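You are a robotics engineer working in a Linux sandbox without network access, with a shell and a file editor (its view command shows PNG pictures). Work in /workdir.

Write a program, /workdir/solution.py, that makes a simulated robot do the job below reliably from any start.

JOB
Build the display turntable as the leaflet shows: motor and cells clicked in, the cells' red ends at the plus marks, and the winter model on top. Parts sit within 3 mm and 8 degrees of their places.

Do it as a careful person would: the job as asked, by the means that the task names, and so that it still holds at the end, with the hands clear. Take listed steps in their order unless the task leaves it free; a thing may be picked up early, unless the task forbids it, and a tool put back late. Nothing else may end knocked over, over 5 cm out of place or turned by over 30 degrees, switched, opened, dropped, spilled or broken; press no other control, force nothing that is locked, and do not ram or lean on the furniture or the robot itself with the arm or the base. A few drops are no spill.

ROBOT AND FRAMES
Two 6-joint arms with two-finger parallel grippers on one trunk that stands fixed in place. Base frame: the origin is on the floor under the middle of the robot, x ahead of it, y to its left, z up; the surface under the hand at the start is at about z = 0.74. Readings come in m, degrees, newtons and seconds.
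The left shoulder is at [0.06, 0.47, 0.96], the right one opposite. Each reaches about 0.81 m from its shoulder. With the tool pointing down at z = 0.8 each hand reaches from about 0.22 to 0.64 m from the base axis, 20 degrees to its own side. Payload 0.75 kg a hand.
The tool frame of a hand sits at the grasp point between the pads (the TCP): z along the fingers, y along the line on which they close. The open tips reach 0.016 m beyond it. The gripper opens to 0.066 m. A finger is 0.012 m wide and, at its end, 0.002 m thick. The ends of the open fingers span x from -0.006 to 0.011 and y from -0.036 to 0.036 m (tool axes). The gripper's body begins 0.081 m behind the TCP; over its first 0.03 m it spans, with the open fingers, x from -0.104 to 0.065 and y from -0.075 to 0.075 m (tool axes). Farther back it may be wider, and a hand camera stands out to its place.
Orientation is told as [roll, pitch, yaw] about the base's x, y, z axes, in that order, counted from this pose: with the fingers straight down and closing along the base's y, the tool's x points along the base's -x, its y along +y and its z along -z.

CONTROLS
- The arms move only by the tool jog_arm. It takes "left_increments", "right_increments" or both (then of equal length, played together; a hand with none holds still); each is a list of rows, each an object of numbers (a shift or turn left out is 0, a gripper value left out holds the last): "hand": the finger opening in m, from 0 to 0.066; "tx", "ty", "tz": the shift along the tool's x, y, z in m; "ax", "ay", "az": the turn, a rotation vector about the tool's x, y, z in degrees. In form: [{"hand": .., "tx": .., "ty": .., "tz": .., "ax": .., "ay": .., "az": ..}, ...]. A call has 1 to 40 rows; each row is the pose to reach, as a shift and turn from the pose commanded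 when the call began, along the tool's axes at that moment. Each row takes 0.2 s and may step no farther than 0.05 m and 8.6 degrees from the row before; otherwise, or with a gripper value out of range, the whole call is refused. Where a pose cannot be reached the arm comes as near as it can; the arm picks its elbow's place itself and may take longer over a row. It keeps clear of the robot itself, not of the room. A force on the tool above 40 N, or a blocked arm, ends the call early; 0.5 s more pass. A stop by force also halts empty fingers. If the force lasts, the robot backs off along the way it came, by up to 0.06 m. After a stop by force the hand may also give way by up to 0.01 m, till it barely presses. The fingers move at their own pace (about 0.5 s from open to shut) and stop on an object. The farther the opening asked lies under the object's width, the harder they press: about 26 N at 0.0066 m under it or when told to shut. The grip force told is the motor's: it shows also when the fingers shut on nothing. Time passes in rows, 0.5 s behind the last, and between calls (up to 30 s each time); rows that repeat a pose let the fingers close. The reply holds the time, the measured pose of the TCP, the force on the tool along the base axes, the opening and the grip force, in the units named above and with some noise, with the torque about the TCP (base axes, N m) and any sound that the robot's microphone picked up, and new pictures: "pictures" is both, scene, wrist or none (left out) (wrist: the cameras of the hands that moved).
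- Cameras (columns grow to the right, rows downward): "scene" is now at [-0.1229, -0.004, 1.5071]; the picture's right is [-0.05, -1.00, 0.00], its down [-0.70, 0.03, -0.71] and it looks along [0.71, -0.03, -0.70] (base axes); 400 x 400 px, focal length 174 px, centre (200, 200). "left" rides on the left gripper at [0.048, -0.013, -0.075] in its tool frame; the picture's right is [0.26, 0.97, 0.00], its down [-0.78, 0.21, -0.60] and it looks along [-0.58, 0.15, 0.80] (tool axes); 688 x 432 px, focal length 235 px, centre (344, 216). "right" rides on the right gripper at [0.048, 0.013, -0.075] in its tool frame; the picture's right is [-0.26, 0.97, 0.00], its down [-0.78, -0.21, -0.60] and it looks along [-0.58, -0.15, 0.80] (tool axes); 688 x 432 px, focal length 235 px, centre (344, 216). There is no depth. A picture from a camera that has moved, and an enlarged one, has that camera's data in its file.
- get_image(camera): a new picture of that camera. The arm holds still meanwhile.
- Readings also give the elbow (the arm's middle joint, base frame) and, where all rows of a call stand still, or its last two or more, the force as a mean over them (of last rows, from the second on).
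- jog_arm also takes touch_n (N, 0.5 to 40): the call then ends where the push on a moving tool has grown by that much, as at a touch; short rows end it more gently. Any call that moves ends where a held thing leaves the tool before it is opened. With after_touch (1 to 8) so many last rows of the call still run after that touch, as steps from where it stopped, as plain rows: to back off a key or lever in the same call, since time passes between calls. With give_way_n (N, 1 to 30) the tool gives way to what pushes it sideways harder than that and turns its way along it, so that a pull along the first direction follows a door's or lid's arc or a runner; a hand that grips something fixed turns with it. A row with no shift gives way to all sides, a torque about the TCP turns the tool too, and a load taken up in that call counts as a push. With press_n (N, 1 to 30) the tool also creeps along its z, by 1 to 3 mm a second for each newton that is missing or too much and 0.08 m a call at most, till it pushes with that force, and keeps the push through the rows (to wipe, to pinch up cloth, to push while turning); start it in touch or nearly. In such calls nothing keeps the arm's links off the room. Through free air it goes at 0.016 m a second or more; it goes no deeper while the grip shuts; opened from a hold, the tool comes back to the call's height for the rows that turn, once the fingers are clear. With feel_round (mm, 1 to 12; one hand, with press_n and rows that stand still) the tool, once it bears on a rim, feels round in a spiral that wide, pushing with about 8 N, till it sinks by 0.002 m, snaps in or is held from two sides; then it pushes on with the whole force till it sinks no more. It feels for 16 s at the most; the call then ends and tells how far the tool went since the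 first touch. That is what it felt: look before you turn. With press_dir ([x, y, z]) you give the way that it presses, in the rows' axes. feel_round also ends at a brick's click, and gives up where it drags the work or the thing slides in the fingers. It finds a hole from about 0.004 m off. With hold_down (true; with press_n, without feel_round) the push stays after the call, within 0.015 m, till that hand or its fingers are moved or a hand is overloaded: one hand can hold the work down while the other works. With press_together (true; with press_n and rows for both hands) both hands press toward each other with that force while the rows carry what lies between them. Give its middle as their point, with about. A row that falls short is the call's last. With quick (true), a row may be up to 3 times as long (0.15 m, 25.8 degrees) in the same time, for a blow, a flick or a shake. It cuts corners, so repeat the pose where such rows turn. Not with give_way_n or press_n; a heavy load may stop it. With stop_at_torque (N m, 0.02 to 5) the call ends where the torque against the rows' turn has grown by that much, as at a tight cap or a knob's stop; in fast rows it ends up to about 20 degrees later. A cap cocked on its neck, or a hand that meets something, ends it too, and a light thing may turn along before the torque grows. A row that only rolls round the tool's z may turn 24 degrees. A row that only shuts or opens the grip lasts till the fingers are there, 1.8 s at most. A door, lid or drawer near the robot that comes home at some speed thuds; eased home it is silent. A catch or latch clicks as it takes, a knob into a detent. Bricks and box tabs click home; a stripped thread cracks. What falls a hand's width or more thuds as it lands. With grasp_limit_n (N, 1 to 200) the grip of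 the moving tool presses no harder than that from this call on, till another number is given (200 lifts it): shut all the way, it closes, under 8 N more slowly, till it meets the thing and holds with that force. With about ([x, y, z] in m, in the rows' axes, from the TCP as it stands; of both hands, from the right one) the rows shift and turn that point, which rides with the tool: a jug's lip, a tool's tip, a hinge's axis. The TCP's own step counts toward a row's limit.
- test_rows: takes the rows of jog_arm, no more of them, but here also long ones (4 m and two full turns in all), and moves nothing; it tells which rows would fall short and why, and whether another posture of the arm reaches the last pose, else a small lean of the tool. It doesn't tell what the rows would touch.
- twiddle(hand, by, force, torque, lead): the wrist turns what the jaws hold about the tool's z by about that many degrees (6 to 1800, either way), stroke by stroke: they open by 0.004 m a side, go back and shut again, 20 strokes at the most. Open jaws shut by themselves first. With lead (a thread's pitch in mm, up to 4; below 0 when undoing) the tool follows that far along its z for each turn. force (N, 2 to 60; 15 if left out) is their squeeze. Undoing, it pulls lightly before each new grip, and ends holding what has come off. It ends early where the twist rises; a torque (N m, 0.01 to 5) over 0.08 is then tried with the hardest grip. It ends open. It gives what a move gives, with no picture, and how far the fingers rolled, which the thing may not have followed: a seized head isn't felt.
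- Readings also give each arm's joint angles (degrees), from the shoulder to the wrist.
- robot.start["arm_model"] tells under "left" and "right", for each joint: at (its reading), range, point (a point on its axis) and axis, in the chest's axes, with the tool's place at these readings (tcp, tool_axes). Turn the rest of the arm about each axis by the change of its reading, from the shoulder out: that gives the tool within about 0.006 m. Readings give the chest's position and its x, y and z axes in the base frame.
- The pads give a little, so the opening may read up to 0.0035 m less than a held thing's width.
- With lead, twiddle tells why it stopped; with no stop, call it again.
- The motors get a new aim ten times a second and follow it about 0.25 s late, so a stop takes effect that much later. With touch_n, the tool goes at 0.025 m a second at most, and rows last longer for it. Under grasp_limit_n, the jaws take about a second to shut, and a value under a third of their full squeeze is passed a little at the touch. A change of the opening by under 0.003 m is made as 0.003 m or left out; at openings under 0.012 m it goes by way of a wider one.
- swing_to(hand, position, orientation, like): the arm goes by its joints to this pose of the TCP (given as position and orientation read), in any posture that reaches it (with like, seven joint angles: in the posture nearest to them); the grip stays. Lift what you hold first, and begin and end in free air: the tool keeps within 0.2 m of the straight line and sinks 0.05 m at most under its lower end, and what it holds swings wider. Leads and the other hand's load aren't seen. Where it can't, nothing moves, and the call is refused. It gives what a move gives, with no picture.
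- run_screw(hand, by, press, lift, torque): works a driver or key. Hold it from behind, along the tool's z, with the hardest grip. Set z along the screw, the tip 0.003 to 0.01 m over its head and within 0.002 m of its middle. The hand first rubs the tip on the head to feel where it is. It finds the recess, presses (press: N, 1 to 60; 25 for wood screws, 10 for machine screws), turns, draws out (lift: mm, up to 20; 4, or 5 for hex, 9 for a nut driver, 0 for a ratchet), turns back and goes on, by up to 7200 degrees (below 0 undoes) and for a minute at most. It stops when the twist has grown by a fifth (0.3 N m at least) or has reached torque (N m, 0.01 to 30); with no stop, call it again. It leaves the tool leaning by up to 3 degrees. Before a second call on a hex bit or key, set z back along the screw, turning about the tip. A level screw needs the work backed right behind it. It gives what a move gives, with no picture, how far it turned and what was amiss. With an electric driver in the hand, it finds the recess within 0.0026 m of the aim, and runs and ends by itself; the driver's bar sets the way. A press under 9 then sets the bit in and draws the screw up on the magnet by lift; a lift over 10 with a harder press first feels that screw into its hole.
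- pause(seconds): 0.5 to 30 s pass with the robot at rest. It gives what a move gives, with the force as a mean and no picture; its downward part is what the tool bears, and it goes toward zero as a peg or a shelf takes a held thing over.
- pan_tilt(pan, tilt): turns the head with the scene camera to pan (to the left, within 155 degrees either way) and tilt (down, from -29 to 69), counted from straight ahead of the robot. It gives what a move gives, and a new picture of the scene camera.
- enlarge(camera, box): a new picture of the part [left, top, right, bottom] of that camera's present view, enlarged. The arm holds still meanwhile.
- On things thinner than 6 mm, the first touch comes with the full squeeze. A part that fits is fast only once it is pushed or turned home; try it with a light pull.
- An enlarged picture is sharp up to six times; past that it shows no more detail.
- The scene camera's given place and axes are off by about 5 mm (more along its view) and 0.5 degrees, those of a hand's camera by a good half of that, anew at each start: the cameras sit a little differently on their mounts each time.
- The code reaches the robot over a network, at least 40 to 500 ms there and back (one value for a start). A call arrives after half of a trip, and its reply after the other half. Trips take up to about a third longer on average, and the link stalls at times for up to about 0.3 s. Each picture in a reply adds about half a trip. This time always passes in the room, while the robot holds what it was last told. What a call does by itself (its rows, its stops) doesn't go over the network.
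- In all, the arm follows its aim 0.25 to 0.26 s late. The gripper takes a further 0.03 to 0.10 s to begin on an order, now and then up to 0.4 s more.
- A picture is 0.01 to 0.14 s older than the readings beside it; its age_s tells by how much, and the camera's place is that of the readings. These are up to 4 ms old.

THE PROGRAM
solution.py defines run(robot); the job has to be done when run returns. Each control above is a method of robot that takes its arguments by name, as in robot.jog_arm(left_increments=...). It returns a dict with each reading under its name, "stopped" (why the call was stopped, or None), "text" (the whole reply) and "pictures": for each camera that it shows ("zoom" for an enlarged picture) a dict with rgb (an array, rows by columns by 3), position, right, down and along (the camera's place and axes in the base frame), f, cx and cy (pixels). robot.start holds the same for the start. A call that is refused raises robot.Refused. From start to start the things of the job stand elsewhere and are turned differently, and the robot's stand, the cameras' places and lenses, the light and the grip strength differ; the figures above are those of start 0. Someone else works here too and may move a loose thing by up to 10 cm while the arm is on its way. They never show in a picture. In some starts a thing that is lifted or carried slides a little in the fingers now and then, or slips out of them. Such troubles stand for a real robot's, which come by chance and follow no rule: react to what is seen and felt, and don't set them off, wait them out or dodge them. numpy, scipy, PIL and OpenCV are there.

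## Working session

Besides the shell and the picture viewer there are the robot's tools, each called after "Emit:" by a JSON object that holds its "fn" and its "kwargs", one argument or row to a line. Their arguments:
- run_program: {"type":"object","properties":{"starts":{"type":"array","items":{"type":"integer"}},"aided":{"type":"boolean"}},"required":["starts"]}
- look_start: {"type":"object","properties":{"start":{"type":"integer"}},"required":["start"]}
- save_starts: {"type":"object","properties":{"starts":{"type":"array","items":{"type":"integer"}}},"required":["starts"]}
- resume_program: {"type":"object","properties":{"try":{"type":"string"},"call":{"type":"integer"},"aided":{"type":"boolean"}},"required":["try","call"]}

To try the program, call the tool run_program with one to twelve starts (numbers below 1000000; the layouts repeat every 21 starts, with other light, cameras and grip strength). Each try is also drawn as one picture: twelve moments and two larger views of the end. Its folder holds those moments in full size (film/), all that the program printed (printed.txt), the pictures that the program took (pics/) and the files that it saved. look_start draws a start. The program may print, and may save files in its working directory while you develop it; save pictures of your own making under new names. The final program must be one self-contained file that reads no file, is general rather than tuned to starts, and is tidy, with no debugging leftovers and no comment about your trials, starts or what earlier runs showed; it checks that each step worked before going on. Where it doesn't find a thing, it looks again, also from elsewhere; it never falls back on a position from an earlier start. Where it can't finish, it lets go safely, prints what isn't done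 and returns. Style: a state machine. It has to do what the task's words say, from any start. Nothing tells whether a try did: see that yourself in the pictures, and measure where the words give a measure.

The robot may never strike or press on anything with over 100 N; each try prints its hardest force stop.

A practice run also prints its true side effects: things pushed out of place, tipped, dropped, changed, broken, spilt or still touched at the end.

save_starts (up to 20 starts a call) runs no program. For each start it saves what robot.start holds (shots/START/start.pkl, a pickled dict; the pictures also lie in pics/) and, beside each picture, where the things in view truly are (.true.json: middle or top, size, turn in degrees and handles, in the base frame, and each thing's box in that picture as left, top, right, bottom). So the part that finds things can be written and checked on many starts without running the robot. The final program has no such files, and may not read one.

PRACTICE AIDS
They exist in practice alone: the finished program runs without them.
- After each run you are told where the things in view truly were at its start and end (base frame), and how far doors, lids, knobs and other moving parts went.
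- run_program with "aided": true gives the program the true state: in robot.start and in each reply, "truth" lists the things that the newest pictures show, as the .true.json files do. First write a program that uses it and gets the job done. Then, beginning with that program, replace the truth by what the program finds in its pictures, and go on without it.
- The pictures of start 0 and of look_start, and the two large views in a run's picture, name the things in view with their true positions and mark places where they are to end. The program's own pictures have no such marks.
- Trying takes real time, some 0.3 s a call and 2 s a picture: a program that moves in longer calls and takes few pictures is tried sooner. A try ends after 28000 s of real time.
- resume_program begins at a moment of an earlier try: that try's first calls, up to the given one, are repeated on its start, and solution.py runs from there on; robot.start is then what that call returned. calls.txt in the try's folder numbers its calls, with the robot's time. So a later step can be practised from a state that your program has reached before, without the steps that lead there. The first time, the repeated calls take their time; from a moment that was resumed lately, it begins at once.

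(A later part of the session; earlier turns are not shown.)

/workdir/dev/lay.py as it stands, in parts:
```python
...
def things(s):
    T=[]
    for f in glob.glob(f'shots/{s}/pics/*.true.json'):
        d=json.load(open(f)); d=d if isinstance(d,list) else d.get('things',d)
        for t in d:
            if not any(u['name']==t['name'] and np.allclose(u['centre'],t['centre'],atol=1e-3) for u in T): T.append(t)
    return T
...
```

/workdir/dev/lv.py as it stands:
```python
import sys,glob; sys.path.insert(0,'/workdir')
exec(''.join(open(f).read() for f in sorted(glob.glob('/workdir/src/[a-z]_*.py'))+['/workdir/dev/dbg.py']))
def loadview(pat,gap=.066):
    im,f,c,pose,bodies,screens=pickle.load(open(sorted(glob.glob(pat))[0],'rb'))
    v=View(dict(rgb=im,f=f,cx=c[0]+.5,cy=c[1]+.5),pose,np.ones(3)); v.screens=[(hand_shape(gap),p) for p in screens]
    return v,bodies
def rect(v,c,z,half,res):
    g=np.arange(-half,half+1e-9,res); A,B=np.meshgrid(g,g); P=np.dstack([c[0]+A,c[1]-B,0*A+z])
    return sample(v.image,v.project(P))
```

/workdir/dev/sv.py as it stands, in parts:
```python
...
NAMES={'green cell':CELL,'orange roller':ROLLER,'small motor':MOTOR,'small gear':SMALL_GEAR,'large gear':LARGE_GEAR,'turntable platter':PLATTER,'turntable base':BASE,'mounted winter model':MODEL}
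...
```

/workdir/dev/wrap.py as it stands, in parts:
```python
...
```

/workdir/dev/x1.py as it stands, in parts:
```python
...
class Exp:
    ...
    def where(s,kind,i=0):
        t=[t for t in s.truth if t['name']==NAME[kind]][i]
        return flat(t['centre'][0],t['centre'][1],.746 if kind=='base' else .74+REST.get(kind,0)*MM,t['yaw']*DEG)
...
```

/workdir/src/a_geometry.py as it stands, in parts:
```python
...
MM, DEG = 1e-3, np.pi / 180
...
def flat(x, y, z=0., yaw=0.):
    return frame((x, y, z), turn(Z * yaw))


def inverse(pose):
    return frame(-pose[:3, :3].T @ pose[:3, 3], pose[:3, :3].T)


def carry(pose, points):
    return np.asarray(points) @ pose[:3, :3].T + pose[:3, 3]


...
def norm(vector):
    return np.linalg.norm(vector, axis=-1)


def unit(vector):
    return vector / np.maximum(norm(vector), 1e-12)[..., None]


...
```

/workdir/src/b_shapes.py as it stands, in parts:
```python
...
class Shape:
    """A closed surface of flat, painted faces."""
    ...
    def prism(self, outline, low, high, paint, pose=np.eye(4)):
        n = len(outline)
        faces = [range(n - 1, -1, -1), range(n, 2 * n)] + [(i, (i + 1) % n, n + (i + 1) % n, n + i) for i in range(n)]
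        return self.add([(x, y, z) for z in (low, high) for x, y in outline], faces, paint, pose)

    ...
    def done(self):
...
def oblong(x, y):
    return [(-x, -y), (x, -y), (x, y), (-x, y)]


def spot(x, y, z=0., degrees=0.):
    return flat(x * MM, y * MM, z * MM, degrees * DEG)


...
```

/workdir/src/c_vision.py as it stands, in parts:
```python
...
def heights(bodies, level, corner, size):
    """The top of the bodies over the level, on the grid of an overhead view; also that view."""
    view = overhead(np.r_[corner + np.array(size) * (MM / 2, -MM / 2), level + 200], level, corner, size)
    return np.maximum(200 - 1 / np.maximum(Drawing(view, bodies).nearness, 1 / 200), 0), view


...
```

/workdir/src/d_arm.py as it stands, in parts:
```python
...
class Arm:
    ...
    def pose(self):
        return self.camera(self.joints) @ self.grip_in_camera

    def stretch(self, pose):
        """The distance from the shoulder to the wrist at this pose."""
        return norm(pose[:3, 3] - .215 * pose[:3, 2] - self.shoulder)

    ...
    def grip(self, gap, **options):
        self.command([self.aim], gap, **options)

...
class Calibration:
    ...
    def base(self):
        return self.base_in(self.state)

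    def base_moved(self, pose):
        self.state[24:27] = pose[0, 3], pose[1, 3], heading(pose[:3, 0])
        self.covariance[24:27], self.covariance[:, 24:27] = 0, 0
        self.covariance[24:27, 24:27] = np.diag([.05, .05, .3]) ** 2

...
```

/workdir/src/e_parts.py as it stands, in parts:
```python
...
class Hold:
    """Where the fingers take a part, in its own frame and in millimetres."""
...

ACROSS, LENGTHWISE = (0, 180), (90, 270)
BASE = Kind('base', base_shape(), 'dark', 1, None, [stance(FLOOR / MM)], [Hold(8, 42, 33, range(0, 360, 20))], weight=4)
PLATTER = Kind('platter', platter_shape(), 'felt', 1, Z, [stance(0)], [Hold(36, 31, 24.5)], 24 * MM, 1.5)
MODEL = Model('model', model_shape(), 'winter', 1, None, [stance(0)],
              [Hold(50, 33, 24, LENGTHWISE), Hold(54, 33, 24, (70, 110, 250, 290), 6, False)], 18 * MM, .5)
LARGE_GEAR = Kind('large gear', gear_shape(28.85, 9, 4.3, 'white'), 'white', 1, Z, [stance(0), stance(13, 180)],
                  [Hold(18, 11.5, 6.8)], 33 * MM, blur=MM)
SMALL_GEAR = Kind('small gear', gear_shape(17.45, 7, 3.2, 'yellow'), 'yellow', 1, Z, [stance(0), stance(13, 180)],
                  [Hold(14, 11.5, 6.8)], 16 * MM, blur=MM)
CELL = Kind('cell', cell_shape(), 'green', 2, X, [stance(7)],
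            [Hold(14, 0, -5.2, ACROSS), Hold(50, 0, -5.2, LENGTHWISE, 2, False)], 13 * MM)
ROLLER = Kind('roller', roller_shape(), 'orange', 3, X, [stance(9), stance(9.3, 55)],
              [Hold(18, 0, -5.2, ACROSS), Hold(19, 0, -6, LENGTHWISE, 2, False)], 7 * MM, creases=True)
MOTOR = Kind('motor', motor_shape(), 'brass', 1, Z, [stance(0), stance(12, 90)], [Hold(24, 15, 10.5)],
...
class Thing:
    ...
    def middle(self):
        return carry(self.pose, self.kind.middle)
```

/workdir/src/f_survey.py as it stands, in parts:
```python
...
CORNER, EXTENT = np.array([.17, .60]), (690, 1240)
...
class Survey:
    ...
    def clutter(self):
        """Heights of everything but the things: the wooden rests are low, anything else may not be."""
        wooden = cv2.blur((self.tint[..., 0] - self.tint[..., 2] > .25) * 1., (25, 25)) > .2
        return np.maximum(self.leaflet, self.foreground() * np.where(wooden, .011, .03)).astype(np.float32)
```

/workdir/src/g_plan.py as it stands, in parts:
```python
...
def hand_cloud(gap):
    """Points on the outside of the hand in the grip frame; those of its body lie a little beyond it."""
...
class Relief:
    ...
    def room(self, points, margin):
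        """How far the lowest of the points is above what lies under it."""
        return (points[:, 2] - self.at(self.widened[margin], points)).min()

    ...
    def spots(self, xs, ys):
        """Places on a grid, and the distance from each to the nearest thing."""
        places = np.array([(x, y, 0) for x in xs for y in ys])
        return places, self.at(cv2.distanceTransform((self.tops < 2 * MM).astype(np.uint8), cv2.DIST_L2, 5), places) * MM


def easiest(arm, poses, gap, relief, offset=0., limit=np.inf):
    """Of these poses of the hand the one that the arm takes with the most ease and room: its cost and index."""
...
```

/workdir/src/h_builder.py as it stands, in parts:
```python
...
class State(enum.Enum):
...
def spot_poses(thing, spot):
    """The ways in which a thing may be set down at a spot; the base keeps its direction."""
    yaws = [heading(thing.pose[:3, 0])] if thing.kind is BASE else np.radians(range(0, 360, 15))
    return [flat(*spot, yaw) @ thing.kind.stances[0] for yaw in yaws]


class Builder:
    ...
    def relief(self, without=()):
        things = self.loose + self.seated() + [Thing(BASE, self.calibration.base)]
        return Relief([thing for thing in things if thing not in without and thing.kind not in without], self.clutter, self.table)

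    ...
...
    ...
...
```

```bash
            raise Trouble(f'the {kind.name} is not where it was seen')
        return sighting.pose

    def ground(self, pose):
        return self.table + FLOOR * (apart(pose, self.calibration.base) < BASE.radius - .008)

    def sight_held(self, arm):
        """Measures how the part sits between the fingers, where it can only slide along the pads or turn on them."""
        thing = self.carried(arm)[0]
        view = self.close_view(arm, thing, .02)
        view.pose = inverse(arm.grip_in_camera)
        backdrop, best = Drawing(view, []), None
        for slide, tip in ((0, 0), (4, 0), (-4, 0), (0, 12), (0, -12), (8, 0), (-8, 0), (0, 24), (0, -24)):
            start = shifted(frame(rotation=turn(Y * tip * DEG)) @ arm.held, X * slide * MM)
            sighting = thing.kind.fit(backdrop, start, spread([.3, 5, .3], [3, .1, 2]))
            best = sighting if best is None or sighting.score > best.score + .05 else best
            if best.score > thing.kind.plain:
                break
        if best.score < .5:
            raise Trouble(f'the {thing.kind.name} is not seen in the hand')
        arm.held = best.pose

    def check_grip(self, arm):
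        if abs(arm.gap / MM - (self.job.plan.grip.hold.width - 1.3)) > 3.5 + 4 * (self.job.thing.kind is MODEL):
            raise Trouble(f'the {self.job.thing.kind.name} is not in the fingers')

    def sits(self, arm, step, base):
        """Whether the hand's camera sees the step's part in its place."""
        kind, thing = step.kind, Thing(step.kind, base @ step.seat)
        view = self.close_view(arm, thing, .02)
        others = [(BASE.shape, base)] + [(each.kind.shape, base @ each.seat) for each in self.done if each is not step]
        sighting = kind.fit(Drawing(view, others), thing.pose, spread(4, 3))
        miss = difference(inverse(base) @ sighting.pose, step.seat)
        twist = miss[:3] if kind.axis is None else np.cross(miss[:3], step.seat[:3, :3] @ kind.axis)
        return sighting.score > .55 and norm(miss[3:]) < 3 * MM and norm(twist) < 8 * DEG

    def let_go(self, arm):
        job = self.job
        arm.load = 0.
        arm.relax()
        arm.grip(min(OPEN, max(arm.gap + 8 * MM, 16 * MM)))
        job.gripped, arm.held = False, np.eye(4)
        arm.rise(arm.pose[2, 3] + .045)

    # The states

    def survey(self):
        for arm in self.arms:
            self.park(arm)
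        survey = Survey(mosaic(self.robot, self.table, self.correction), self.table, self.done, self.doubted)
        covered = any(step.kind is PLATTER for step in self.done)
        self.loose, self.clutter = [thing for thing in survey.things if not (covered and thing.kind is PLATTER)], survey.clutter()
        if not covered and survey.base is None:
            raise Trouble('the base is not found')
        if not self.calibrated:
            self.calibration.base_moved(survey.base.pose)
            return State.CALIBRATE
        if not covered and (apart(survey.base.pose, self.calibration.base) > .015 or
                            norm(difference(survey.base.pose, self.calibration.base)[:3]) > 8 * DEG):
            self.calibration.base_moved(survey.base.pose)
        return State.CHOOSE

    def calibrate(self):
        surveyed = self.calibration.base
        for arm in self.arms:
            self.sight_fingers(arm)
        self.calibration = Calibration(self.arms, self.table)
        self.calibration.base_moved(surveyed)
        for arm in self.arms[::-1]:
            self.look_round_base(arm)
        shift = difference(self.calibration.base, surveyed)[3:]
        self.correction, self.calibrated = self.correction + shift, True
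        self.loose = [Thing(thing.kind, shifted(thing.pose, shift)) for thing in self.loose]
        self.clutter = ndimage.shift(self.clutter, (-shift[1] / MM, shift[0] / MM), order=0, mode='nearest')
        return State.CHOOSE

    def choose(self):
        step = next((step for step in STEPS if step not in self.done), None)
        if step is None:
            return State.DONE
        if step.kind is PLATTER and not self.inspected:
            return State.INSPECT
        self.job = self.base_job() if step.kind is not MODEL and self.awkwardness(self.calibration.base[:3, 3]) > .035 else None
        self.job = self.job or self.step_job(step)
        return State.FETCH

    def awkwardness(self, places):
        """How far a base there stands beyond where both arms work on it with upright hands."""
        return np.maximum(*(norm((places - arm.shoulder)[..., :2]) - reach for arm, reach in zip(self.arms, (.505, .575))))

    def base_job(self):
        """Brings the base within easy reach, after clearing its new place of small parts."""
        base = Thing(BASE, self.calibration.base)
        small = [thing for thing in self.loose if thing.kind.radius < .04]
        places, room = self.relief(without=small + [BASE]).spots(np.arange(.28, .46, .005), np.arange(-.08, .16, .005))
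        in_way = np.array([norm((places - thing.middle)[:, :2]) < BASE.radius + thing.kind.radius + .014 for thing in small])
        cost = np.maximum(self.awkwardness(places), 0) + .012 * in_way.sum(0) + .1 * np.maximum(BASE.radius + .03 - room, 0)
        best = np.argmin(np.where(room > BASE.radius + .008, cost, np.inf))
        if room[best] <= BASE.radius + .008 or self.awkwardness(places[best]) > self.awkwardness(base.pose[:3, 3]) - .02:
            return None
        spot = places[best] + Z * self.table
        for thing, blocks in zip(small, in_way):
            if blocks[best]:
                return self.staging_job(thing, self.arms, keep_clear=spot)
        relief = self.relief(without=[BASE])
        plan = plan_move(self.arms, base, spot_poses(base, spot), False, relief, relief)
        return plan and Job(base, plan, spot=spot)

    def step_job(self, step):
        """Seats the handiest part of the step's kind, or first brings it where that can be done."""
        things = [thing for thing in self.loose if thing.kind is step.kind]
        if not things:
            raise Trouble(f'no {step.kind.name} is found')
        seats, jobs = [self.calibration.base @ seat for seat in step.seats], []
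        for thing in things:
            relief = self.relief(without=[thing])
            plan = plan_move(self.arms, thing, seats, True, relief, relief)
            jobs += [Job(thing, plan, step)] if plan else []
        if jobs:
            return min(jobs, key=lambda job: job.plan.cost)
        return self.staging_job(min(things, key=lambda thing: norm(thing.middle - self.left.shoulder)), self.arms)

    def free_spots(self, thing, keep_clear=None):
        """Free spots on the table, first those that are near the thing and handy for the arm that is to seat it."""
        places, room = self.relief(without=[thing]).spots(np.arange(.26, .6, .01), np.arange(-.5, .5, .01))
        if keep_clear is not None:
            room = np.minimum(room, norm((places - keep_clear)[:, :2]) - BASE.radius)
        reach = norm((places - (self.left if thing.kind.radius < .04 else self.right).shoulder)[:, :2])
        cost = 4 * np.maximum(np.abs(reach - .43) - .1, 0) + norm((places - thing.middle)[:, :2]) + \
            3 * np.maximum(thing.kind.radius + .04 - room, 0)
        cost[room < thing.kind.radius + .018] = np.inf
        while np.isfinite(cost.min()):
            place = places[cost.argmin()]
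            yield place + Z * self.table
            cost[norm(places - place) < .035] = np.inf

    def staging_job(self, thing, arms, keep_clear=None):
        relief = self.relief(without=[thing])
        for spot in itertools.islice(self.free_spots(thing, keep_clear), 25):
            plan = plan_move(arms, thing, spot_poses(thing, spot), False, relief, relief)
            if plan:
                return Job(thing, plan, spot=spot)
        raise Trouble(f'the {thing.kind.name} cannot be taken where it lies')

    def targets(self, base):
        job = self.job
        return [base @ seat for seat in job.step.seats] if job.step else spot_poses(job.thing, job.spot)

    def fetch(self):
        job = self.job
        arm, thing, kind = job.plan.arm, job.thing, job.thing.kind
        relief, surveyed = self.relief(without=[kind if kind is BASE else thing]), thing.pose
        clearance = carry(thing.pose, kind.shape.corners)[:, 2].max() - job.plan.pick[2, 3] + 9 * MM
        self.travel(arm, shifted(job.plan.pick, Z * (clearance + .03)), OPEN)
        thing.pose = self.sight_loose(arm, thing, .025)
        offset = (surveyed - thing.pose)[:3, 3] * (1, 1, 0) * (apart(surveyed, thing.pose) < .012)
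        plan = plan_move([arm], thing, self.targets(self.calibration.base), job.step is not None, relief, relief, offset)
        if plan is None:
            return State.CHOOSE
        job.plan, grip = plan, inverse(thing.pose) @ plan.pick
        if norm(difference(plan.pick, arm.pose)[:3]) > 20 * DEG:
            self.travel(arm, shifted(plan.pick, Z * (clearance + .03)))
            thing.pose = self.sight_loose(arm, thing, .012)
        for _ in range(3):
            arm.settle(shifted(thing.pose @ grip, Z * clearance), 1.5 * MM, 3 * MM)
            before, seen = thing.pose, self.sight_loose(arm, thing, .006)
            thing.pose = seen if kind.axis is not Z else frame(seen[:3, 3], turn(between(before[:3, 2], seen[:3, 2])) @ before[:3, :3])
            if apart(before, seen) < 3 * MM:
                break
        pick = thing.pose @ grip
        arm.grip(plan.grip.hold.opening)
        arm.sink(pick, -8 * MM, step=6 * MM)
        if arm.sink(pick, firmness=2) > 3.5 * MM:
            raise Trouble(f'the fingers do not get down round the {kind.name}')
        arm.settle(pick, 1 * MM, 1.8 * MM)
        arm.grip(0.)
        self.check_grip(arm)
        arm.held = inverse(arm.pose) @ thing.pose @ grip @ inverse(plan.grip.pose)
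        arm.held[1, 3] = inverse(plan.grip.pose)[1, 3]
        job.gripped, arm.load = True, kind.weight
        self.loose = [other for other in self.loose if other is not thing]
        arm.rise(arm.pose[2, 3] + .015)
        self.check_grip(arm)
        return State.SEAT if job.step else State.SET_DOWN

    def handiest(self, arm, targets):
        """The target to which the hand brings the part most easily, as it holds it now."""
        relief = self.relief(without=[BASE] if self.job.thing.kind is BASE else [])
        poses = [target @ inverse(arm.held) for target in targets]
        upright = np.argsort([pose[2, 2] for pose in poses])
        _, index = easiest(arm, [poses[index] for index in upright], arm.gap + 8 * MM, relief)
        if index is None:
            raise Trouble(f'the {self.job.thing.kind.name} cannot be put in place as it is held')
        return upright[index]

    def set_down(self):
        job = self.job
        arm, kind, targets = job.plan.arm, job.thing.kind, spot_poses(job.thing, job.spot)
        goal = targets[self.handiest(arm, targets)]
        self.travel(arm, shifted(goal, Z * .018) @ inverse(arm.held))
        self.check_grip(arm)
        arm.settle(shifted(goal, Z * .012), 2 * MM, 4 * MM)
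        arm.load = 0.
        if arm.sink(goal, 6 * MM, firmness=1) > 8 * MM:
            raise Trouble(f'something is under the {kind.name}')
        self.let_go(arm)
        if kind is BASE:
            self.calibration.base_moved(goal)
            for each in (arm, self.left if arm is self.right else self.right):
                self.look_round_base(each)
        else:
            self.loose.append(Thing(kind, goal))
        return State.CHOOSE

    def line_up(self, arm, step, seat, base):
        """Hovers over the seat till the part in the hand and the base, seen together, agree; gives the base's pose."""
        for _ in range(4):
            self.check_grip(arm)
            self.sight_held(arm)
            base = base if step.kind in (PLATTER, MODEL) else self.sight_base(arm)
            hover = shifted(base @ seat, Z * (step.kind.entry + 7 * MM))
            miss = arm.miss(hover)
            if norm(miss[3:5]) < 2 * MM and abs(miss[5]) < 6 * MM and norm(miss[:3]) < 3 * DEG:
                break
            arm.settle(hover, 1 * MM)
        return base

    def push_home(self, arm, step, goal):
        """Presses harder and harder till the part clicks; gives the height left."""
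        for force in step.forces:
            if not arm.clicked:
                arm.press(force)
        arm.relax()
        return arm.miss(goal)[5]

    def seat(self):
        arm, step = self.job.plan.arm, self.job.step
        kind, base = step.kind, self.calibration.base
        seat = step.seats[self.handiest(arm, self.targets(base))]
        self.travel(arm, shifted(base @ seat, Z * (kind.entry + .012)) @ inverse(arm.held))
        for attempt in range(14):
            base = self.line_up(arm, step, seat, base)
            aside = .9 * MM * max(attempt - 1, 0) ** .5 * turn(Z * attempt * 137.5 * DEG) @ X
            goal, arm.clicked = shifted(base @ seat, aside), False
            height = arm.sink(goal, 4 * MM, 2, free=kind.entry + 1.5 * MM)
            if step.forces and height < kind.entry - 3 * MM:
                height = self.push_home(arm, step, goal)
            if height < 3 * MM:
                self.let_go(arm)
                self.done.append(step)
                return State.CHECK
            arm.rise(arm.pose[2, 3] + kind.entry + 8 * MM - height)
        raise Trouble(f'the {kind.name} does not go into its place')

    def check(self):
        arm, step = self.job.plan.arm, self.job.step
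        arm.grip(OPEN)
        base = self.calibration.base if step.kind in (PLATTER, MODEL) else self.sight_base(arm)
        if not self.sits(arm, step, base):
            self.done.remove(step)
            raise Trouble(f'the {step.kind.name} does not sit in its place')
        return State.CHOOSE

    def inspect(self):
        """Looks at all that is in the base before the platter covers it."""
        unseen = list(self.done)
        for swing in (0, 90, -90, 160):
            pose = self.viewpoint(self.right, self.calibration.base[:3, 3], swing, .01, .085)
            if unseen and pose is not None:
                self.travel(self.right, pose, OPEN)
                base = self.sight_base(self.right)
                unseen = [step for step in unseen if not self.sits(self.right, step, base)]
        self.done = [step for step in self.done if step not in unseen]
        if unseen:
            raise Trouble('not in place: ' + ', '.join(step.kind.name for step in unseen))
        self.inspected = True
        return State.CHOOSE

    def recover(self):
        """Puts down what is still in the hand, then looks at the table anew."""
        job = self.job
        if job:
            arm = job.plan.arm
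            arm.wait()
            if job.gripped and arm.gap > 3 * MM and job.step:
                job.step, job.thing.pose = None, arm.pose @ arm.held
                job.spot = next(self.free_spots(job.thing), None)
                if job.spot is not None:
                    return State.SET_DOWN
            self.let_go(arm)
            self.job = None
        return State.SURVEY

    def give_up(self):
        print('Not done:', ', '.join(step.kind.name for step in STEPS if step not in self.done))
        if self.job:
            self.let_go(self.job.plan.arm)
        return State.DONE


def run(robot):
    builder = Builder(robot)
    builder.run()
    for arm in builder.arms:
        builder.park(arm)
E
python3 - <<'E'
p='/workdir/src/a_geometry.py'; s=open(p).read()
s=s.replace("import copy\n","import copy\nimport enum\n").replace("dataclass, field","dataclass"); open(p,'w').write(s)
p='/workdir/src/d_arm.py'; s=open(p).read()
s=s.replace('"""Takes in one sight of the base; gives how surprising it was."""','"""Takes in one sight of the base, unless it is too surprising; tells whether it did."""')
s=s.replace('''        surprise = np.sqrt(innovation @ doubt @ innovation)
        if surprise < 8:
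''','''        self.surprise = np.sqrt(innovation @ doubt @ innovation)
        if self.surprise < 8:
''').replace("        return surprise\n","        return self.surprise < 8\n")
open(p,'w').write(s)
p='/workdir/src/e_parts.py'; s=open(p).read()
s=s.replace("    creases: bool = False\n","    creases: bool = False\n    plain: float = .8\n").replace("blur=.8 * MM, creases=True)","blur=.8 * MM, creases=True, plain=.65)")
open(p,'w').write(s)
E
cat > dev/wrap.py <<'E'
import time,os,traceback
NAMES={'green cell':CELL,'orange roller':ROLLER,'small motor':MOTOR,'small gear':SMALL_GEAR,'large gear':LARGE_GEAR,'turntable platter':PLATTER,'turntable base':BASE,'mounted winter model':MODEL}
class G: n=0; robot=None; b=None; verbose=False; last=None
_print=print
def print(*a): _print('%4d'%len(G.robot.log),*a,flush=True)
def saveview(view,bodies,tag):
    G.n+=1; n='%03d_%d_%s'%(G.n,len(G.robot.log),tag.replace(' ',''))
    cv2.imwrite('o%s.jpg'%n,overlay(view,bodies)[...,::-1],[cv2.IMWRITE_JPEG_QUALITY,85])
    pickle.dump((cv2.imencode('.png',view.image.clip(0,255).astype(np.uint8))[1],view.f,view.centre,view.pose,[p for _,p in bodies],[p for _,p in view.screens],G.gap),open('v%s.pkl'%n,'wb'))
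def wrap(cls,name):
    def deco(f):
        orig=getattr(cls,name); setattr(cls,name,lambda *a,**k:f(orig,*a,**k))
    return deco
@wrap(Arm,'look')
def _(o,s,*a,**k):
    G.last=o(s,*a,**k); G.gap=s.gap; return G.last
@wrap(Arm,'take')
def _(o,s,r):
    o(s,r)
    if r.get('heard') and G.robot: print('      HEARD',r['heard'])
@wrap(Kind,'fit')
def _(o,s,*a,**k):
    r=o(s,*a,**k); G.fits.append(r); return r
@wrap(Model,'fit')
def _(o,s,*a,**k):
    r=o(s,*a,**k); G.fits.append(r); return r
G.fits=[]
def scores(): return ' '.join('%.2f'%f.score for f in G.fits[-8:])
@wrap(Calibration,'update')
def _(o,s,arm,view,sg):
    d=difference(sg.pose,s.base); r=o(s,arm,view,sg); print('    base',arm.side,'%.2f'%sg.score,sg.count,d6(d),'surprise %.1f'%s.surprise)
    if sg.score<.8 or not r: saveview(view,[(BASE.shape,sg.pose)],'base')
    return r
@wrap(Builder,'sight_base')
def _(o,s,arm):
    try: return o(s,arm)
    except Trouble: saveview(G.last,[(BASE.shape,s.calibration.base)],'nobase'); raise
@wrap(Builder,'sight_loose')
def _(o,s,arm,thing,radius):
    G.fits=[]; p=thing.pose
    try: p=o(s,arm,thing,radius); return p
    finally:
        if thing.kind is not BASE: print('    loose',thing.kind.name,scores(),d6(difference(p,thing.pose)),'z %.1f'%((p[2,3]-s.table)*1e3)); saveview(G.last,[(thing.kind.shape,p)],'loose'+thing.kind.name)
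@wrap(Builder,'sight_held')
def _(o,s,arm):
    G.fits=[]; h=arm.held; k=s.job.thing.kind
    try: o(s,arm)
    finally: print('    held',k.name,scores(),d6(difference(arm.held,h)),'gap %.1f'%(arm.gap*1e3)); saveview(G.last,[(k.shape,arm.held)],'held'+k.name)
@wrap(Builder,'sits')
def _(o,s,arm,step,base):
    G.fits=[]; r=o(s,arm,step,base); f=max(G.fits,key=lambda f:f.score); print('    sits',step.kind.name,r,scores(),d6(difference(inverse(base)@f.pose,step.seat))); saveview(G.last,[(step.kind.shape,f.pose)],'sits'+step.kind.name); return r
@wrap(Arm,'sink')
def _(o,s,goal,*a,**k):
    n=len(G.robot.log); tr=[]; nd=s.nudge
    def nudge(*x,**y): nd(*x,**y); tr.append('%.1f,%.1f,%.1f'%tuple(s.miss(goal)[3:]*1e3))
    s.nudge=nudge
    try: return o(s,goal,*a,**k)
    finally: del s.nudge; print('    sink',d6(s.miss(goal)),'F',s.force,'|',' '.join(tr) if 'free' in k else len(tr))
@wrap(Arm,'press')
def _(o,s,f):
    z=s.pose[2,3]
    try: o(s,f)
    finally: print('    press',f,'dz %.1f'%((s.pose[2,3]-z)*1e3),'F',s.force)
def state(name):
    @wrap(Builder,name)
    def _(o,s):
        G.b=s; j=s.job
        print(name.upper(),'t=%d/%d'%(max(a.reply['time_s'] for a in s.arms),time.time()-G.t0),*(() if name!='fetch' else (j.thing.kind.name,j.plan.arm.side,'seat' if j.step else 'spot %s'%j.spot,'cost %.1f pitch %d'%(j.plan.cost,j.plan.grip.pitch),show(j.thing.pose))))
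        if name in ('choose','fetch'): dump(s)
        r=o(s)
        if name=='survey': print('   ',' '.join('%s %.2f'%(t.kind.name,t.score) for t in s.loose))
        if name=='calibrate': print('   ',s.calibration.state[[0,1,2,3,4,5,12,13,14,15,16,17]]/DEG,'table %.1f'%(s.table*1e3),s.correction*1e3)
        return r
for _n in ('survey','calibrate','choose','fetch','set_down','seat','check','inspect','recover','give_up'): state(_n)
@wrap(Survey,'clutter')
def _(o,s):
    c=o(s); G.n+=1; im=overlay(s.view,[t.body for t in s.things+[s.base] if t],g=1)
    for lo,col in ((.005,(0,0,255)),(.02,(255,0,255))):
        m=(c>lo).astype(np.uint8); im[(cv2.dilate(m,np.ones((2,2)))-m)>0]=col
    n='%03d_%d_survey'%(G.n,len(G.robot.log)); cv2.imwrite('o%s.jpg'%n,np.rot90(im)[...,::-1]); v=s.view
    pickle.dump((cv2.imencode('.png',v.image.clip(0,255).astype(np.uint8))[1],v.f,v.centre,v.pose,[],[],0),open('v%s.pkl'%n,'wb')); return c
KINDS=list(NAMES.values())
def dump(s):
    arm=lambda a:{k:getattr(a,k) for k in ('mount','nominal_mount','offsets','grip_in_camera','gains','slack','aim')}
    c=s.calibration
    pickle.dump(dict(arms=[arm(a) for a in s.arms],cal=(c.state,c.covariance,c.mounts),correction=s.correction,loose=[(KINDS.index(t.kind),t.pose) for t in s.loose],clutter=cv2.imencode('.png',(s.clutter*1e4).astype(np.uint16))[1],done=[STEPS.index(x) for x in s.done],inspected=s.inspected),open('state%d.pkl'%len(G.robot.log),'wb'))
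def restore(s,d):
    for a,x in zip(s.arms,d['arms']): a.__dict__.update(x)
    c=s.calibration; c.state,c.covariance,c.mounts=d['cal']; s.correction=d['correction']; s.calibrated=True
    s.loose=[Thing(KINDS[k],p) for k,p in d['loose']]; s.clutter=cv2.imdecode(d['clutter'],-1).astype(np.float32)/1e4; s.done=[STEPS[i] for i in d['done']]; s.inspected=d['inspected']
_run=run
def run(robot):
    G.robot=robot=Logged(robot); G.t0=time.time()
    try: _run(robot)
    except Exception: _print(traceback.format_exc())
    finally: robot.save(); print('END troubles',G.b.troubles,'done',len(G.b.done),'real %d'%(time.time()-G.t0))
E
cat > dev/mk.sh <<'E'
cd /workdir; cat src/*.py dev/dbg.py dev/wrap.py "$@" > solution.py; python3 -c "exec(open('/workdir/solution.py').read())"
E
sh dev/mk.sh; wc -l solution.py
```

```text
1915 solution.py
```

```bash
cd /workdir; cat > dev/dry.py <<'E'
import sys,time; sys.path.insert(0,'/workdir/dev')
import lay
exec(open('/workdir/dev/sv.py').read())
class R:
    Refused=KeyError
def setup(s):
    r=R(); r.start=pickle.load(open(f'/workdir/shots/{s}/start.pkl','rb')); b=Builder(r); T=lay.things(s); bodies=[]
    for t in T:
        p=flat(*t['centre'][:2],.74,t['yaw']*DEG); k=NAMES.get(t['name'])
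        if k is BASE: b.calibration.base_moved(p)
        elif k: b.loose.append(Thing(k,p@(flat(0,.017) if k is MODEL else np.eye(4))@k.stances[0]))
        elif 'rest' in t['name']: bodies.append((Shape().prism(oblong(t['size'][0]*500+2,t['size'][1]*500+2),0,11,'dark').done(),p))
    bx=b.calibration.base[0,3]; b.clutter=heights(bodies,.74,CORNER,EXTENT)[0]
    xs=CORNER[0]+np.arange(EXTENT[0])*MM; ys=CORNER[1]-np.arange(EXTENT[1])*MM
    b.clutter=np.maximum(b.clutter,np.where((ys[:,None]<.16)&(ys[:,None]>-.26),np.clip((xs-max(.69,bx+.1))*2,0,.3),0)); b.clutter[:,xs<.212]=.03; b.clutter=b.clutter.astype(np.float32)
    b.inspected=True; return b
if __name__=='__main__':
  for s in map(int,sys.argv[1:]):
    b=setup(s); out=[]; t0=time.time()
    try:
        for _ in range(22):
            if b.choose() is State.DONE: break
            j=b.job; k=j.thing.kind
            out.append('%s%s%s%d/%.0f'%(k.name[:3],j.plan.arm.side[0].upper(),'' if j.step else '>(%.2f %.2f)'%tuple(j.spot[:2]),j.plan.grip.pitch,j.plan.cost))
            if k is BASE: b.calibration.base_moved(spot_poses(j.thing,j.spot)[0]); continue
            b.loose.remove(j.thing)
            if j.step: b.done.append(j.step)
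            else:
                j.plan.arm.held=inverse(j.plan.grip.pose); j.plan.arm.gap=j.plan.grip.hold.width*MM; P=spot_poses(j.thing,j.spot); b.loose.append(Thing(k,P[b.handiest(j.plan.arm,P)]))
    except Trouble as e: out.append('TROUBLE %s'%e)
    print(s,'%.0fs'%(time.time()-t0),' '.join(out),flush=True)
E
python3 dev/dry.py 0 2 4 6 8 10 12 14 16 18 > /tmp/d0 2>&1 & python3 dev/dry.py 1 3 5 7 9 11 13 15 17 19 > /tmp/d1 2>&1; wait; sort -n /tmp/d0 /tmp/d1
```

```text
0 2s motL>(0.38 0.18)0/0 celL>(0.30 0.20)0/0 basL>(0.32 0.04)-24/6 celL0/1 celL0/1 motL0/0 larL-24/4 smaL-8/1 rolL0/3 TROUBLE no roller is found
1 3s smaL>(0.43 0.13)0/0 basR>(0.32 0.03)-16/3 celL0/2 celL0/2 motL-8/1 larL-24/6 smaL0/0 rolL0/2 rolL0/2 rolL>(0.59 0.45)-16/6 rolL-8/3 plaR0/1 modR0/1
2 0s basR>(0.32 0.04)-16/3 celL0/1 TROUBLE no cell is found
3 5s larL>(0.46 0.12)-8/2 basR>(0.32 0.03)-40/10 celL0/3 celL0/1 motL0/0 larL0/0 smaR-8/1 rolL0/6 rolL>(0.50 0.18)32/8 rolL0/2 TROUBLE the roller cannot be taken where it lies
4 4s smaL>(0.30 0.19)0/0 basR>(0.33 0.04)-16/2 celL0/1 celL0/0 motL0/0 larL-16/2 smaL0/0 rolL0/2 rolL0/3 TROUBLE the roller cannot be taken where it lies
5 0s basR>(0.33 0.04)-32/7 celL0/2 TROUBLE no cell is found
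6 3s basR>(0.33 0.04)-16/2 celL0/2 TROUBLE the cell cannot be taken where it lies
7 1s basR>(0.33 0.04)-8/1 celL0/2 celL0/0 motL-16/2 larL-24/6 smaR-8/1 rolL0/2 rolR16/8 TROUBLE no roller is found
8 3s basR>(0.33 0.04)-24/4 celL0/2 celL0/0 motL0/1 larL-24/6 smaL0/0 rolL-8/5 TROUBLE the roller cannot be taken where it lies
9 4s motL>(0.45 0.11)0/0 celL>(0.34 0.20)0/0 basR>(0.32 0.04)-32/6 celL0/1 celL0/1 motL0/0 larL>(0.45 0.11)32/9 larL0/0 smaR-16/2 rolL0/2 rolL-8/3 rolL-8/4 plaR-8/1 modR0/2
10 2s larL>(0.26 0.17)0/0 motL>(0.44 0.13)0/0 basR>(0.33 0.04)-32/7 celL0/1 celL0/3 motL0/0 larL0/0 smaL-8/1 rolL0/2 rolL-8/4 TROUBLE no roller is found
11 4s basR>(0.33 0.04)-8/1 celL0/1 celL0/0 motL0/1 larL-24/5 smaL0/0 rolL0/5 rolL>(0.58 0.40)-40/12 rolL0/2 TROUBLE the roller cannot be taken where it lies
12 4s basR>(0.33 0.04)-8/1 celL0/2 celL0/3 motL0/0 larL>(0.56 0.42)-40/9 larL0/0 smaL>(0.46 0.12)-40/9 smaL0/0 rolL0/3 rolL-24/8 rolL>(0.45 0.11)-24/7 rolL0/2 plaR-8/1 modR0/2
13 4s rolL>(0.26 0.17)0/0 basR>(0.33 0.04)-16/3 celL0/2 celL-24/4 motL0/1 larL0/0 smaL-24/5 rolL0/2 rolL0/2 TROUBLE the roller cannot be taken where it lies
14 4s basR>(0.33 0.04)-32/7 celL0/2 celL0/0 motL-8/1 larL0/0 smaL0/0 rolR0/3 rolL-24/6 TROUBLE the roller cannot be taken where it lies
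15 1s motL>(0.44 0.10)0/0 basR>(0.33 0.04)-32/6 TROUBLE no cell is found
16 3s motL>(0.39 0.16)0/0 basR>(0.33 0.04)-32/7 celL0/2 celL0/1 motL0/0 larL-8/2 smaL0/0 rolL0/2 rolL-8/3 rolL>(0.58 0.37)-24/8 rolL0/2 plaR-8/1 modR0/2
17 2s basR>(0.33 0.04)-24/5 celL0/2 celL0/1 motL0/0 larL-8/1 smaL0/0 rolL0/0 rolL-8/4 rolL16/6 plaR-8/1 modR0/2
18 3s larL>(0.28 0.21)0/0 motL>(0.37 0.18)0/0 basR>(0.33 0.04)-32/7 celL0/1 celL0/0 motL0/0 larL0/0 smaL0/0 rolL0/3 rolL-8/5 rolL-24/8 plaR-8/1 modR0/2
19 3s basL>(0.33 0.04)-16/2 celL0/2 celL0/1 motL-8/1 larL-24/6 smaL-24/4 rolL0/2 rolL-8/3 rolL>(0.58 0.40)-16/7 rolL0/2 plaR-8/1 modR-8/1
```

```bash
cd /workdir; cat > /tmp/t.py <<'E'
import sys; sys.argv=['x']; sys.path.insert(0,'/workdir/dev')
from dry import *
for s in (3,4,6,8,11,13,14):
    b=setup(s)
    for t in b.loose:
        if t.kind in (ROLLER,CELL):
            rel=b.relief(without=[t]); ok=0; reach=0; rooms=[]
            for g in t.kind.grips:
                for tw in g.twins:
                    p=t.pose@tw@g.pose
                    if min(a.stretch(p) for a in b.arms)<.593:
                        reach+=1; rooms.append(rel.room(carry(p,hand_cloud(g.hold.opening)),1))
                        ok+=any(easiest(a,[p],g.hold.opening,rel)[1] is not None for a in b.arms)
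            d=(t.middle-b.left.shoulder)[:2]
            if ok<3: print(s,t.kind.name,t.middle*1e3,'dist %.3f'%norm(d),'axis vs radial %.0f'%np.degrees(np.arccos(abs(unit(d)@t.pose[:2,0]))),'reach',reach,'ok',ok,'best room',np.sort(rooms)[::-1][:3]*1e3, 'nearest clutter',rel.spots([t.middle[0]],[t.middle[1]])[1]*1e3)
E
python3 /tmp/t.py
```

```text
3 roller [736. 324. 749.] dist 0.692 axis vs radial 44 reach 0 ok 0 best room [] nearest clutter [103.]
4 roller [681. 179. 749.] dist 0.686 axis vs radial 44 reach 0 ok 0 best room [] nearest clutter [21.17]
6 cell [540. 295. 747.] dist 0.511 axis vs radial 30 reach 58 ok 0 best room [-3.52 -3.52 -4.54] nearest clutter [6.]
8 roller [733. 310. 749.] dist 0.692 axis vs radial 44 reach 0 ok 0 best room [] nearest clutter [50.]
11 roller [724. 268. 749.] dist 0.694 axis vs radial 68 reach 6 ok 1 best room [4.65 4.65 3.  ] nearest clutter [91.]
11 roller [629.  35. 749.] dist 0.716 axis vs radial 58 reach 0 ok 0 best room [] nearest clutter [53.13]
13 roller [653. -56. 749.] dist 0.793 axis vs radial 71 reach 2 ok 0 best room [-19.03 -35.13] nearest clutter [38.]
14 roller [731. 292. 749.] dist 0.694 axis vs radial 35 reach 2 ok 0 best room [3.8  3.72] nearest clutter [132.]
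```

```bash
cd /workdir; python3 - <<'E'
p='/workdir/src/e_parts.py'; s=open(p).read()
s=s.replace("ACROSS, LENGTHWISE = (0, 180), (90, 270)\n",'''ACROSS, LENGTHWISE = (0, 180), (90, 270)


def askew(spins, degrees):
    return [spin + side * degrees for spin in spins for side in (1, -1)]


''')
s=s.replace("Hold(54, 33, 24, (70, 110, 250, 290), 6, False)","Hold(54, 33, 24, askew(LENGTHWISE, 20), 6, False)")
s=s.replace("Hold(50, 0, -5.2, LENGTHWISE, 2, False)], 13 * MM)","Hold(50, 0, -5.5, LENGTHWISE, 2, False),\n             Hold(15, 0, -5.5, askew(ACROSS, 22), 5, False)], 13 * MM)")
s=s.replace("[Hold(18, 0, -5.2, ACROSS), Hold(19, 0, -6, LENGTHWISE, 2, False)], 7 * MM","[Hold(18, 0, -5.2, ACROSS), Hold(19, 0, -7, LENGTHWISE + ACROSS, 2, False),\n               Hold(19, 0, -7, askew(ACROSS, 30) + askew(ACROSS, 60), 5, False)], 7 * MM")
open(p,'w').write(s)
E
python3 dev/dry.py 3 4 8 11 13 14 | cut -c1-220; sh dev/mk.sh
```

```text
3 5s larL>(0.46 0.12)-8/2 basR>(0.32 0.03)-40/10 celL0/3 celL0/1 motL0/0 larL0/0 smaR-8/1 rolL0/6 rolL>(0.50 0.18)32/8 rolL0/2 rolL>(0.58 0.41)-32/13 rolL0/2 plaR0/0 modR0/1
4 4s smaL>(0.30 0.19)0/0 basR>(0.33 0.04)-16/2 celL0/1 celL0/0 motL0/0 larL-16/2 smaL0/0 rolL0/2 rolL0/3 rolL>(0.50 0.18)-32/13 rolL0/2 plaR-8/1 modR0/2
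8 2s basR>(0.33 0.04)-24/4 celL0/2 celL0/0 motL0/1 larL-24/6 smaL0/0 rolL-8/5 rolL>(0.58 0.39)-32/14 rolL0/2 TROUBLE no roller is found
11 13s basR>(0.33 0.04)-8/1 celL0/1 celL0/0 motL0/1 larL-24/5 smaL0/0 rolL0/5 rolL>(0.58 0.40)-32/11 rolL0/2 TROUBLE the roller cannot be taken where it lies
13 13s rolL>(0.26 0.17)0/0 basR>(0.33 0.04)-16/3 celL0/2 celL-24/4 motL0/1 larL0/0 smaL-24/5 rolL0/2 rolL0/2 TROUBLE the roller cannot be taken where it lies
14 4s basR>(0.33 0.04)-32/7 celL0/2 celL0/0 motL-8/1 larL0/0 smaL0/0 rolR0/3 rolL-24/6 rolL>(0.58 0.37)-40/13 rolL0/2 plaR-8/1 modR>(0.58 -0.37)40/16 modR-8/2
```

Emit:
{"fn": "run_program", "kwargs": {
  "starts": [4],
  "aided": true
}}

```text
start 4: the program ran to its end; ended at 2049 s after 1633 calls; force stops 1, the hardest at 40 N; side effects: none; picture: runs/017_start4/film.png
truly, at the start (base frame, m): turntable base middle [0.468, -0.015, 0.768], turned -93.0 degrees; small gear middle [0.308, 0.149, 0.746], turned 175.0 degrees; large gear middle [0.569, 0.156, 0.746], turned -113.0 degrees; orange roller middle [0.527, 0.371, 0.749], turned -109.0 degrees; orange roller middle [0.554, 0.302, 0.749], turned -84.0 degrees; orange roller middle [0.681, 0.179, 0.749], turned -161.0 degrees; turntable platter middle [0.577, -0.265, 0.758], turned 166.0 degrees; mounted winter model middle [0.371, -0.353, 0.766], turned 89.0 degrees; small motor middle [0.433, 0.155, 0.752], turned -20.0 degrees; green cell middle [0.442, 0.292, 0.75], turned -4.0 degrees; green cell middle [0.475, 0.207, 0.747], turned -146.0 degrees; cell rest middle [0.496, 0.285, 0.745], turned -90.0 degrees; roller rest middle [0.606, 0.285, 0.744], turned -90.0 degrees
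truly, at the end (base frame, m): turntable base middle [0.394, 0.102, 0.768], turned -50.0 degrees; large gear middle [0.395, 0.102, 0.772], turned -125.0 degrees; orange roller middle [0.407, 0.031, 0.775], turned 100.0 degrees; turntable platter middle [0.395, 0.103, 0.784], turned 176.0 degrees; mounted winter model middle [0.371, -0.353, 0.766], turned 89.0 degrees; green cell middle [0.372, 0.084, 0.757], turned -51.0 degrees; green cell middle [0.349, 0.064, 0.757], turned -51.0 degrees; model tool chest middle [0.221, 0.69, 0.748], turned -80.0 degrees; turret shell middle [0.306, 0.708, 0.752], turned -84.0 degrees; cell rest middle [0.496, 0.285, 0.745], turned -90.0 degrees; model gun middle [0.388, 0.787, 0.746], turned -87.0 degrees
2 pitch -24 [571.8 -262.1 739.8 | 0.2 0.6 -0.0]
1386     loose platter 0.56 1.00 mm[1.51 -1.30 1.67] deg[-0.1 -0.9 -0.0] z 1.6
1388     loose platter 1.00 1.00 mm[0.21 0.08 0.11] deg[0.1 0.0 0.0] z 1.7
1391     loose platter 0.99 1.00 mm[-0.14 -0.44 0.01] deg[-0.0 0.0 0.0] z 1.8
1399     sink mm[-1.98 0.95 4.64] deg[-0.8 1.5 1.2] F [-5.4 -1.7  2.7] | 7
1459     sink mm[-0.33 -0.05 31.49] deg[-0.1 0.8 0.7] F [-4.4 -0.8  0.9] | 60
1459 fetch: the fingers do not get down round the platter
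1459 RECOVER t=1825/2073
1463 SURVEY t=1830/2076
1473     platter 0.93 model 0.91
1473 CHOOSE t=1834/2088
1473 FETCH t=1834/2088 platter right seat cost 5.2 pitch -24 [571.8 -262.2 739.8 | 0.2 0.6 -0.0]
1475     loose platter 0.54 1.00 mm[1.68 -1.41 1.75] deg[-0.1 -0.9 0.1] z 1.7
1477     loose platter 0.99 0.99 mm[-0.22 0.28 -0.16] deg[-0.0 0.1 0.0] z 1.6
1480     loose platter 0.99 0.99 mm[-0.01 -0.49 0.23] deg[0.0 -0.0 0.0] z 1.8
1484     sink mm[-1.73 -0.41 5.04] deg[-0.5 1.5 0.6] F [-4.8 -1.6  1.4] | 3
1502     sink mm[-1.92 2.43 0.85] deg[-0.4 1.4 0.7] F [-4.6 -1.7  1.6] | 18
1512 SEAT t=1892/2123
1516     held platter 1.00 mm[0.19 -0.22 0.56] deg[0.2 -0.1 -0.1] gap 35.4
1527     held platter 0.99 mm[-0.05 -0.08 0.02] deg[-0.1 0.1 0.0] gap 35.4
1536     held platter 1.00 mm[-0.03 -0.03 0.01] deg[-0.0 0.0 0.0] gap 35.4
1550     sink mm[1.14 -0.12 -3.20] deg[-0.1 -0.2 0.4] F [-4.4 -7.7  0. ] | 0.7,-0.0,29.8 1.7,1.4,27.2 0.1,-1.0,23.1 1.7,1.5,23.4 -0.0,-0.3,19.7 1.4,-0.1,17.3 1.4,0.7,16.0 0.7,-2.0,10.0 1.8,-0.4,7.3 1.1,0.9,5.0 0.7,-1.8,2.1 1.2,-0.5,1.8 1.5,-0.2,0.7 1.1,-0.1,-3.2
1553 CHECK t=1942/2181
1555     sits platter False 0.09 mm[0.26 -0.60 -4.86] deg[2.9 0.6 -1.0]
1555 check: the platter does not sit in its place
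1555 RECOVER t=1943/2183
1560 SURVEY t=1949/2186
1570 survey: the base is not found
1570 RECOVER t=1954/2203
1570 SURVEY t=1954/2203
1579 survey: the base is not found
1579 RECOVER t=1954/2221
1579 SURVEY t=1954/2221
1588 survey: the base is not found
1588 RECOVER t=1954/2240
1588 SURVEY t=1954/2240
1597 survey: the base is not found
1597 RECOVER t=1954/2259
1597 SURVEY t=1954/2259
1606 survey: the base is not found
1606 RECOVER t=1954/2279
1606 SURVEY t=1954/2279
1615 survey: the base is not found
1615 RECOVER t=1954/2298
1615 SURVEY t=1954/2298
1624 survey: the base is not found
1624 RECOVER t=1954/2317
1624 SURVEY t=1954/2317
1633 survey: the base is not found
1633 GIVE_UP t=1954/2338
1633 Not done: platter, model
1633 END troubles 25 done 8 real 2338
```

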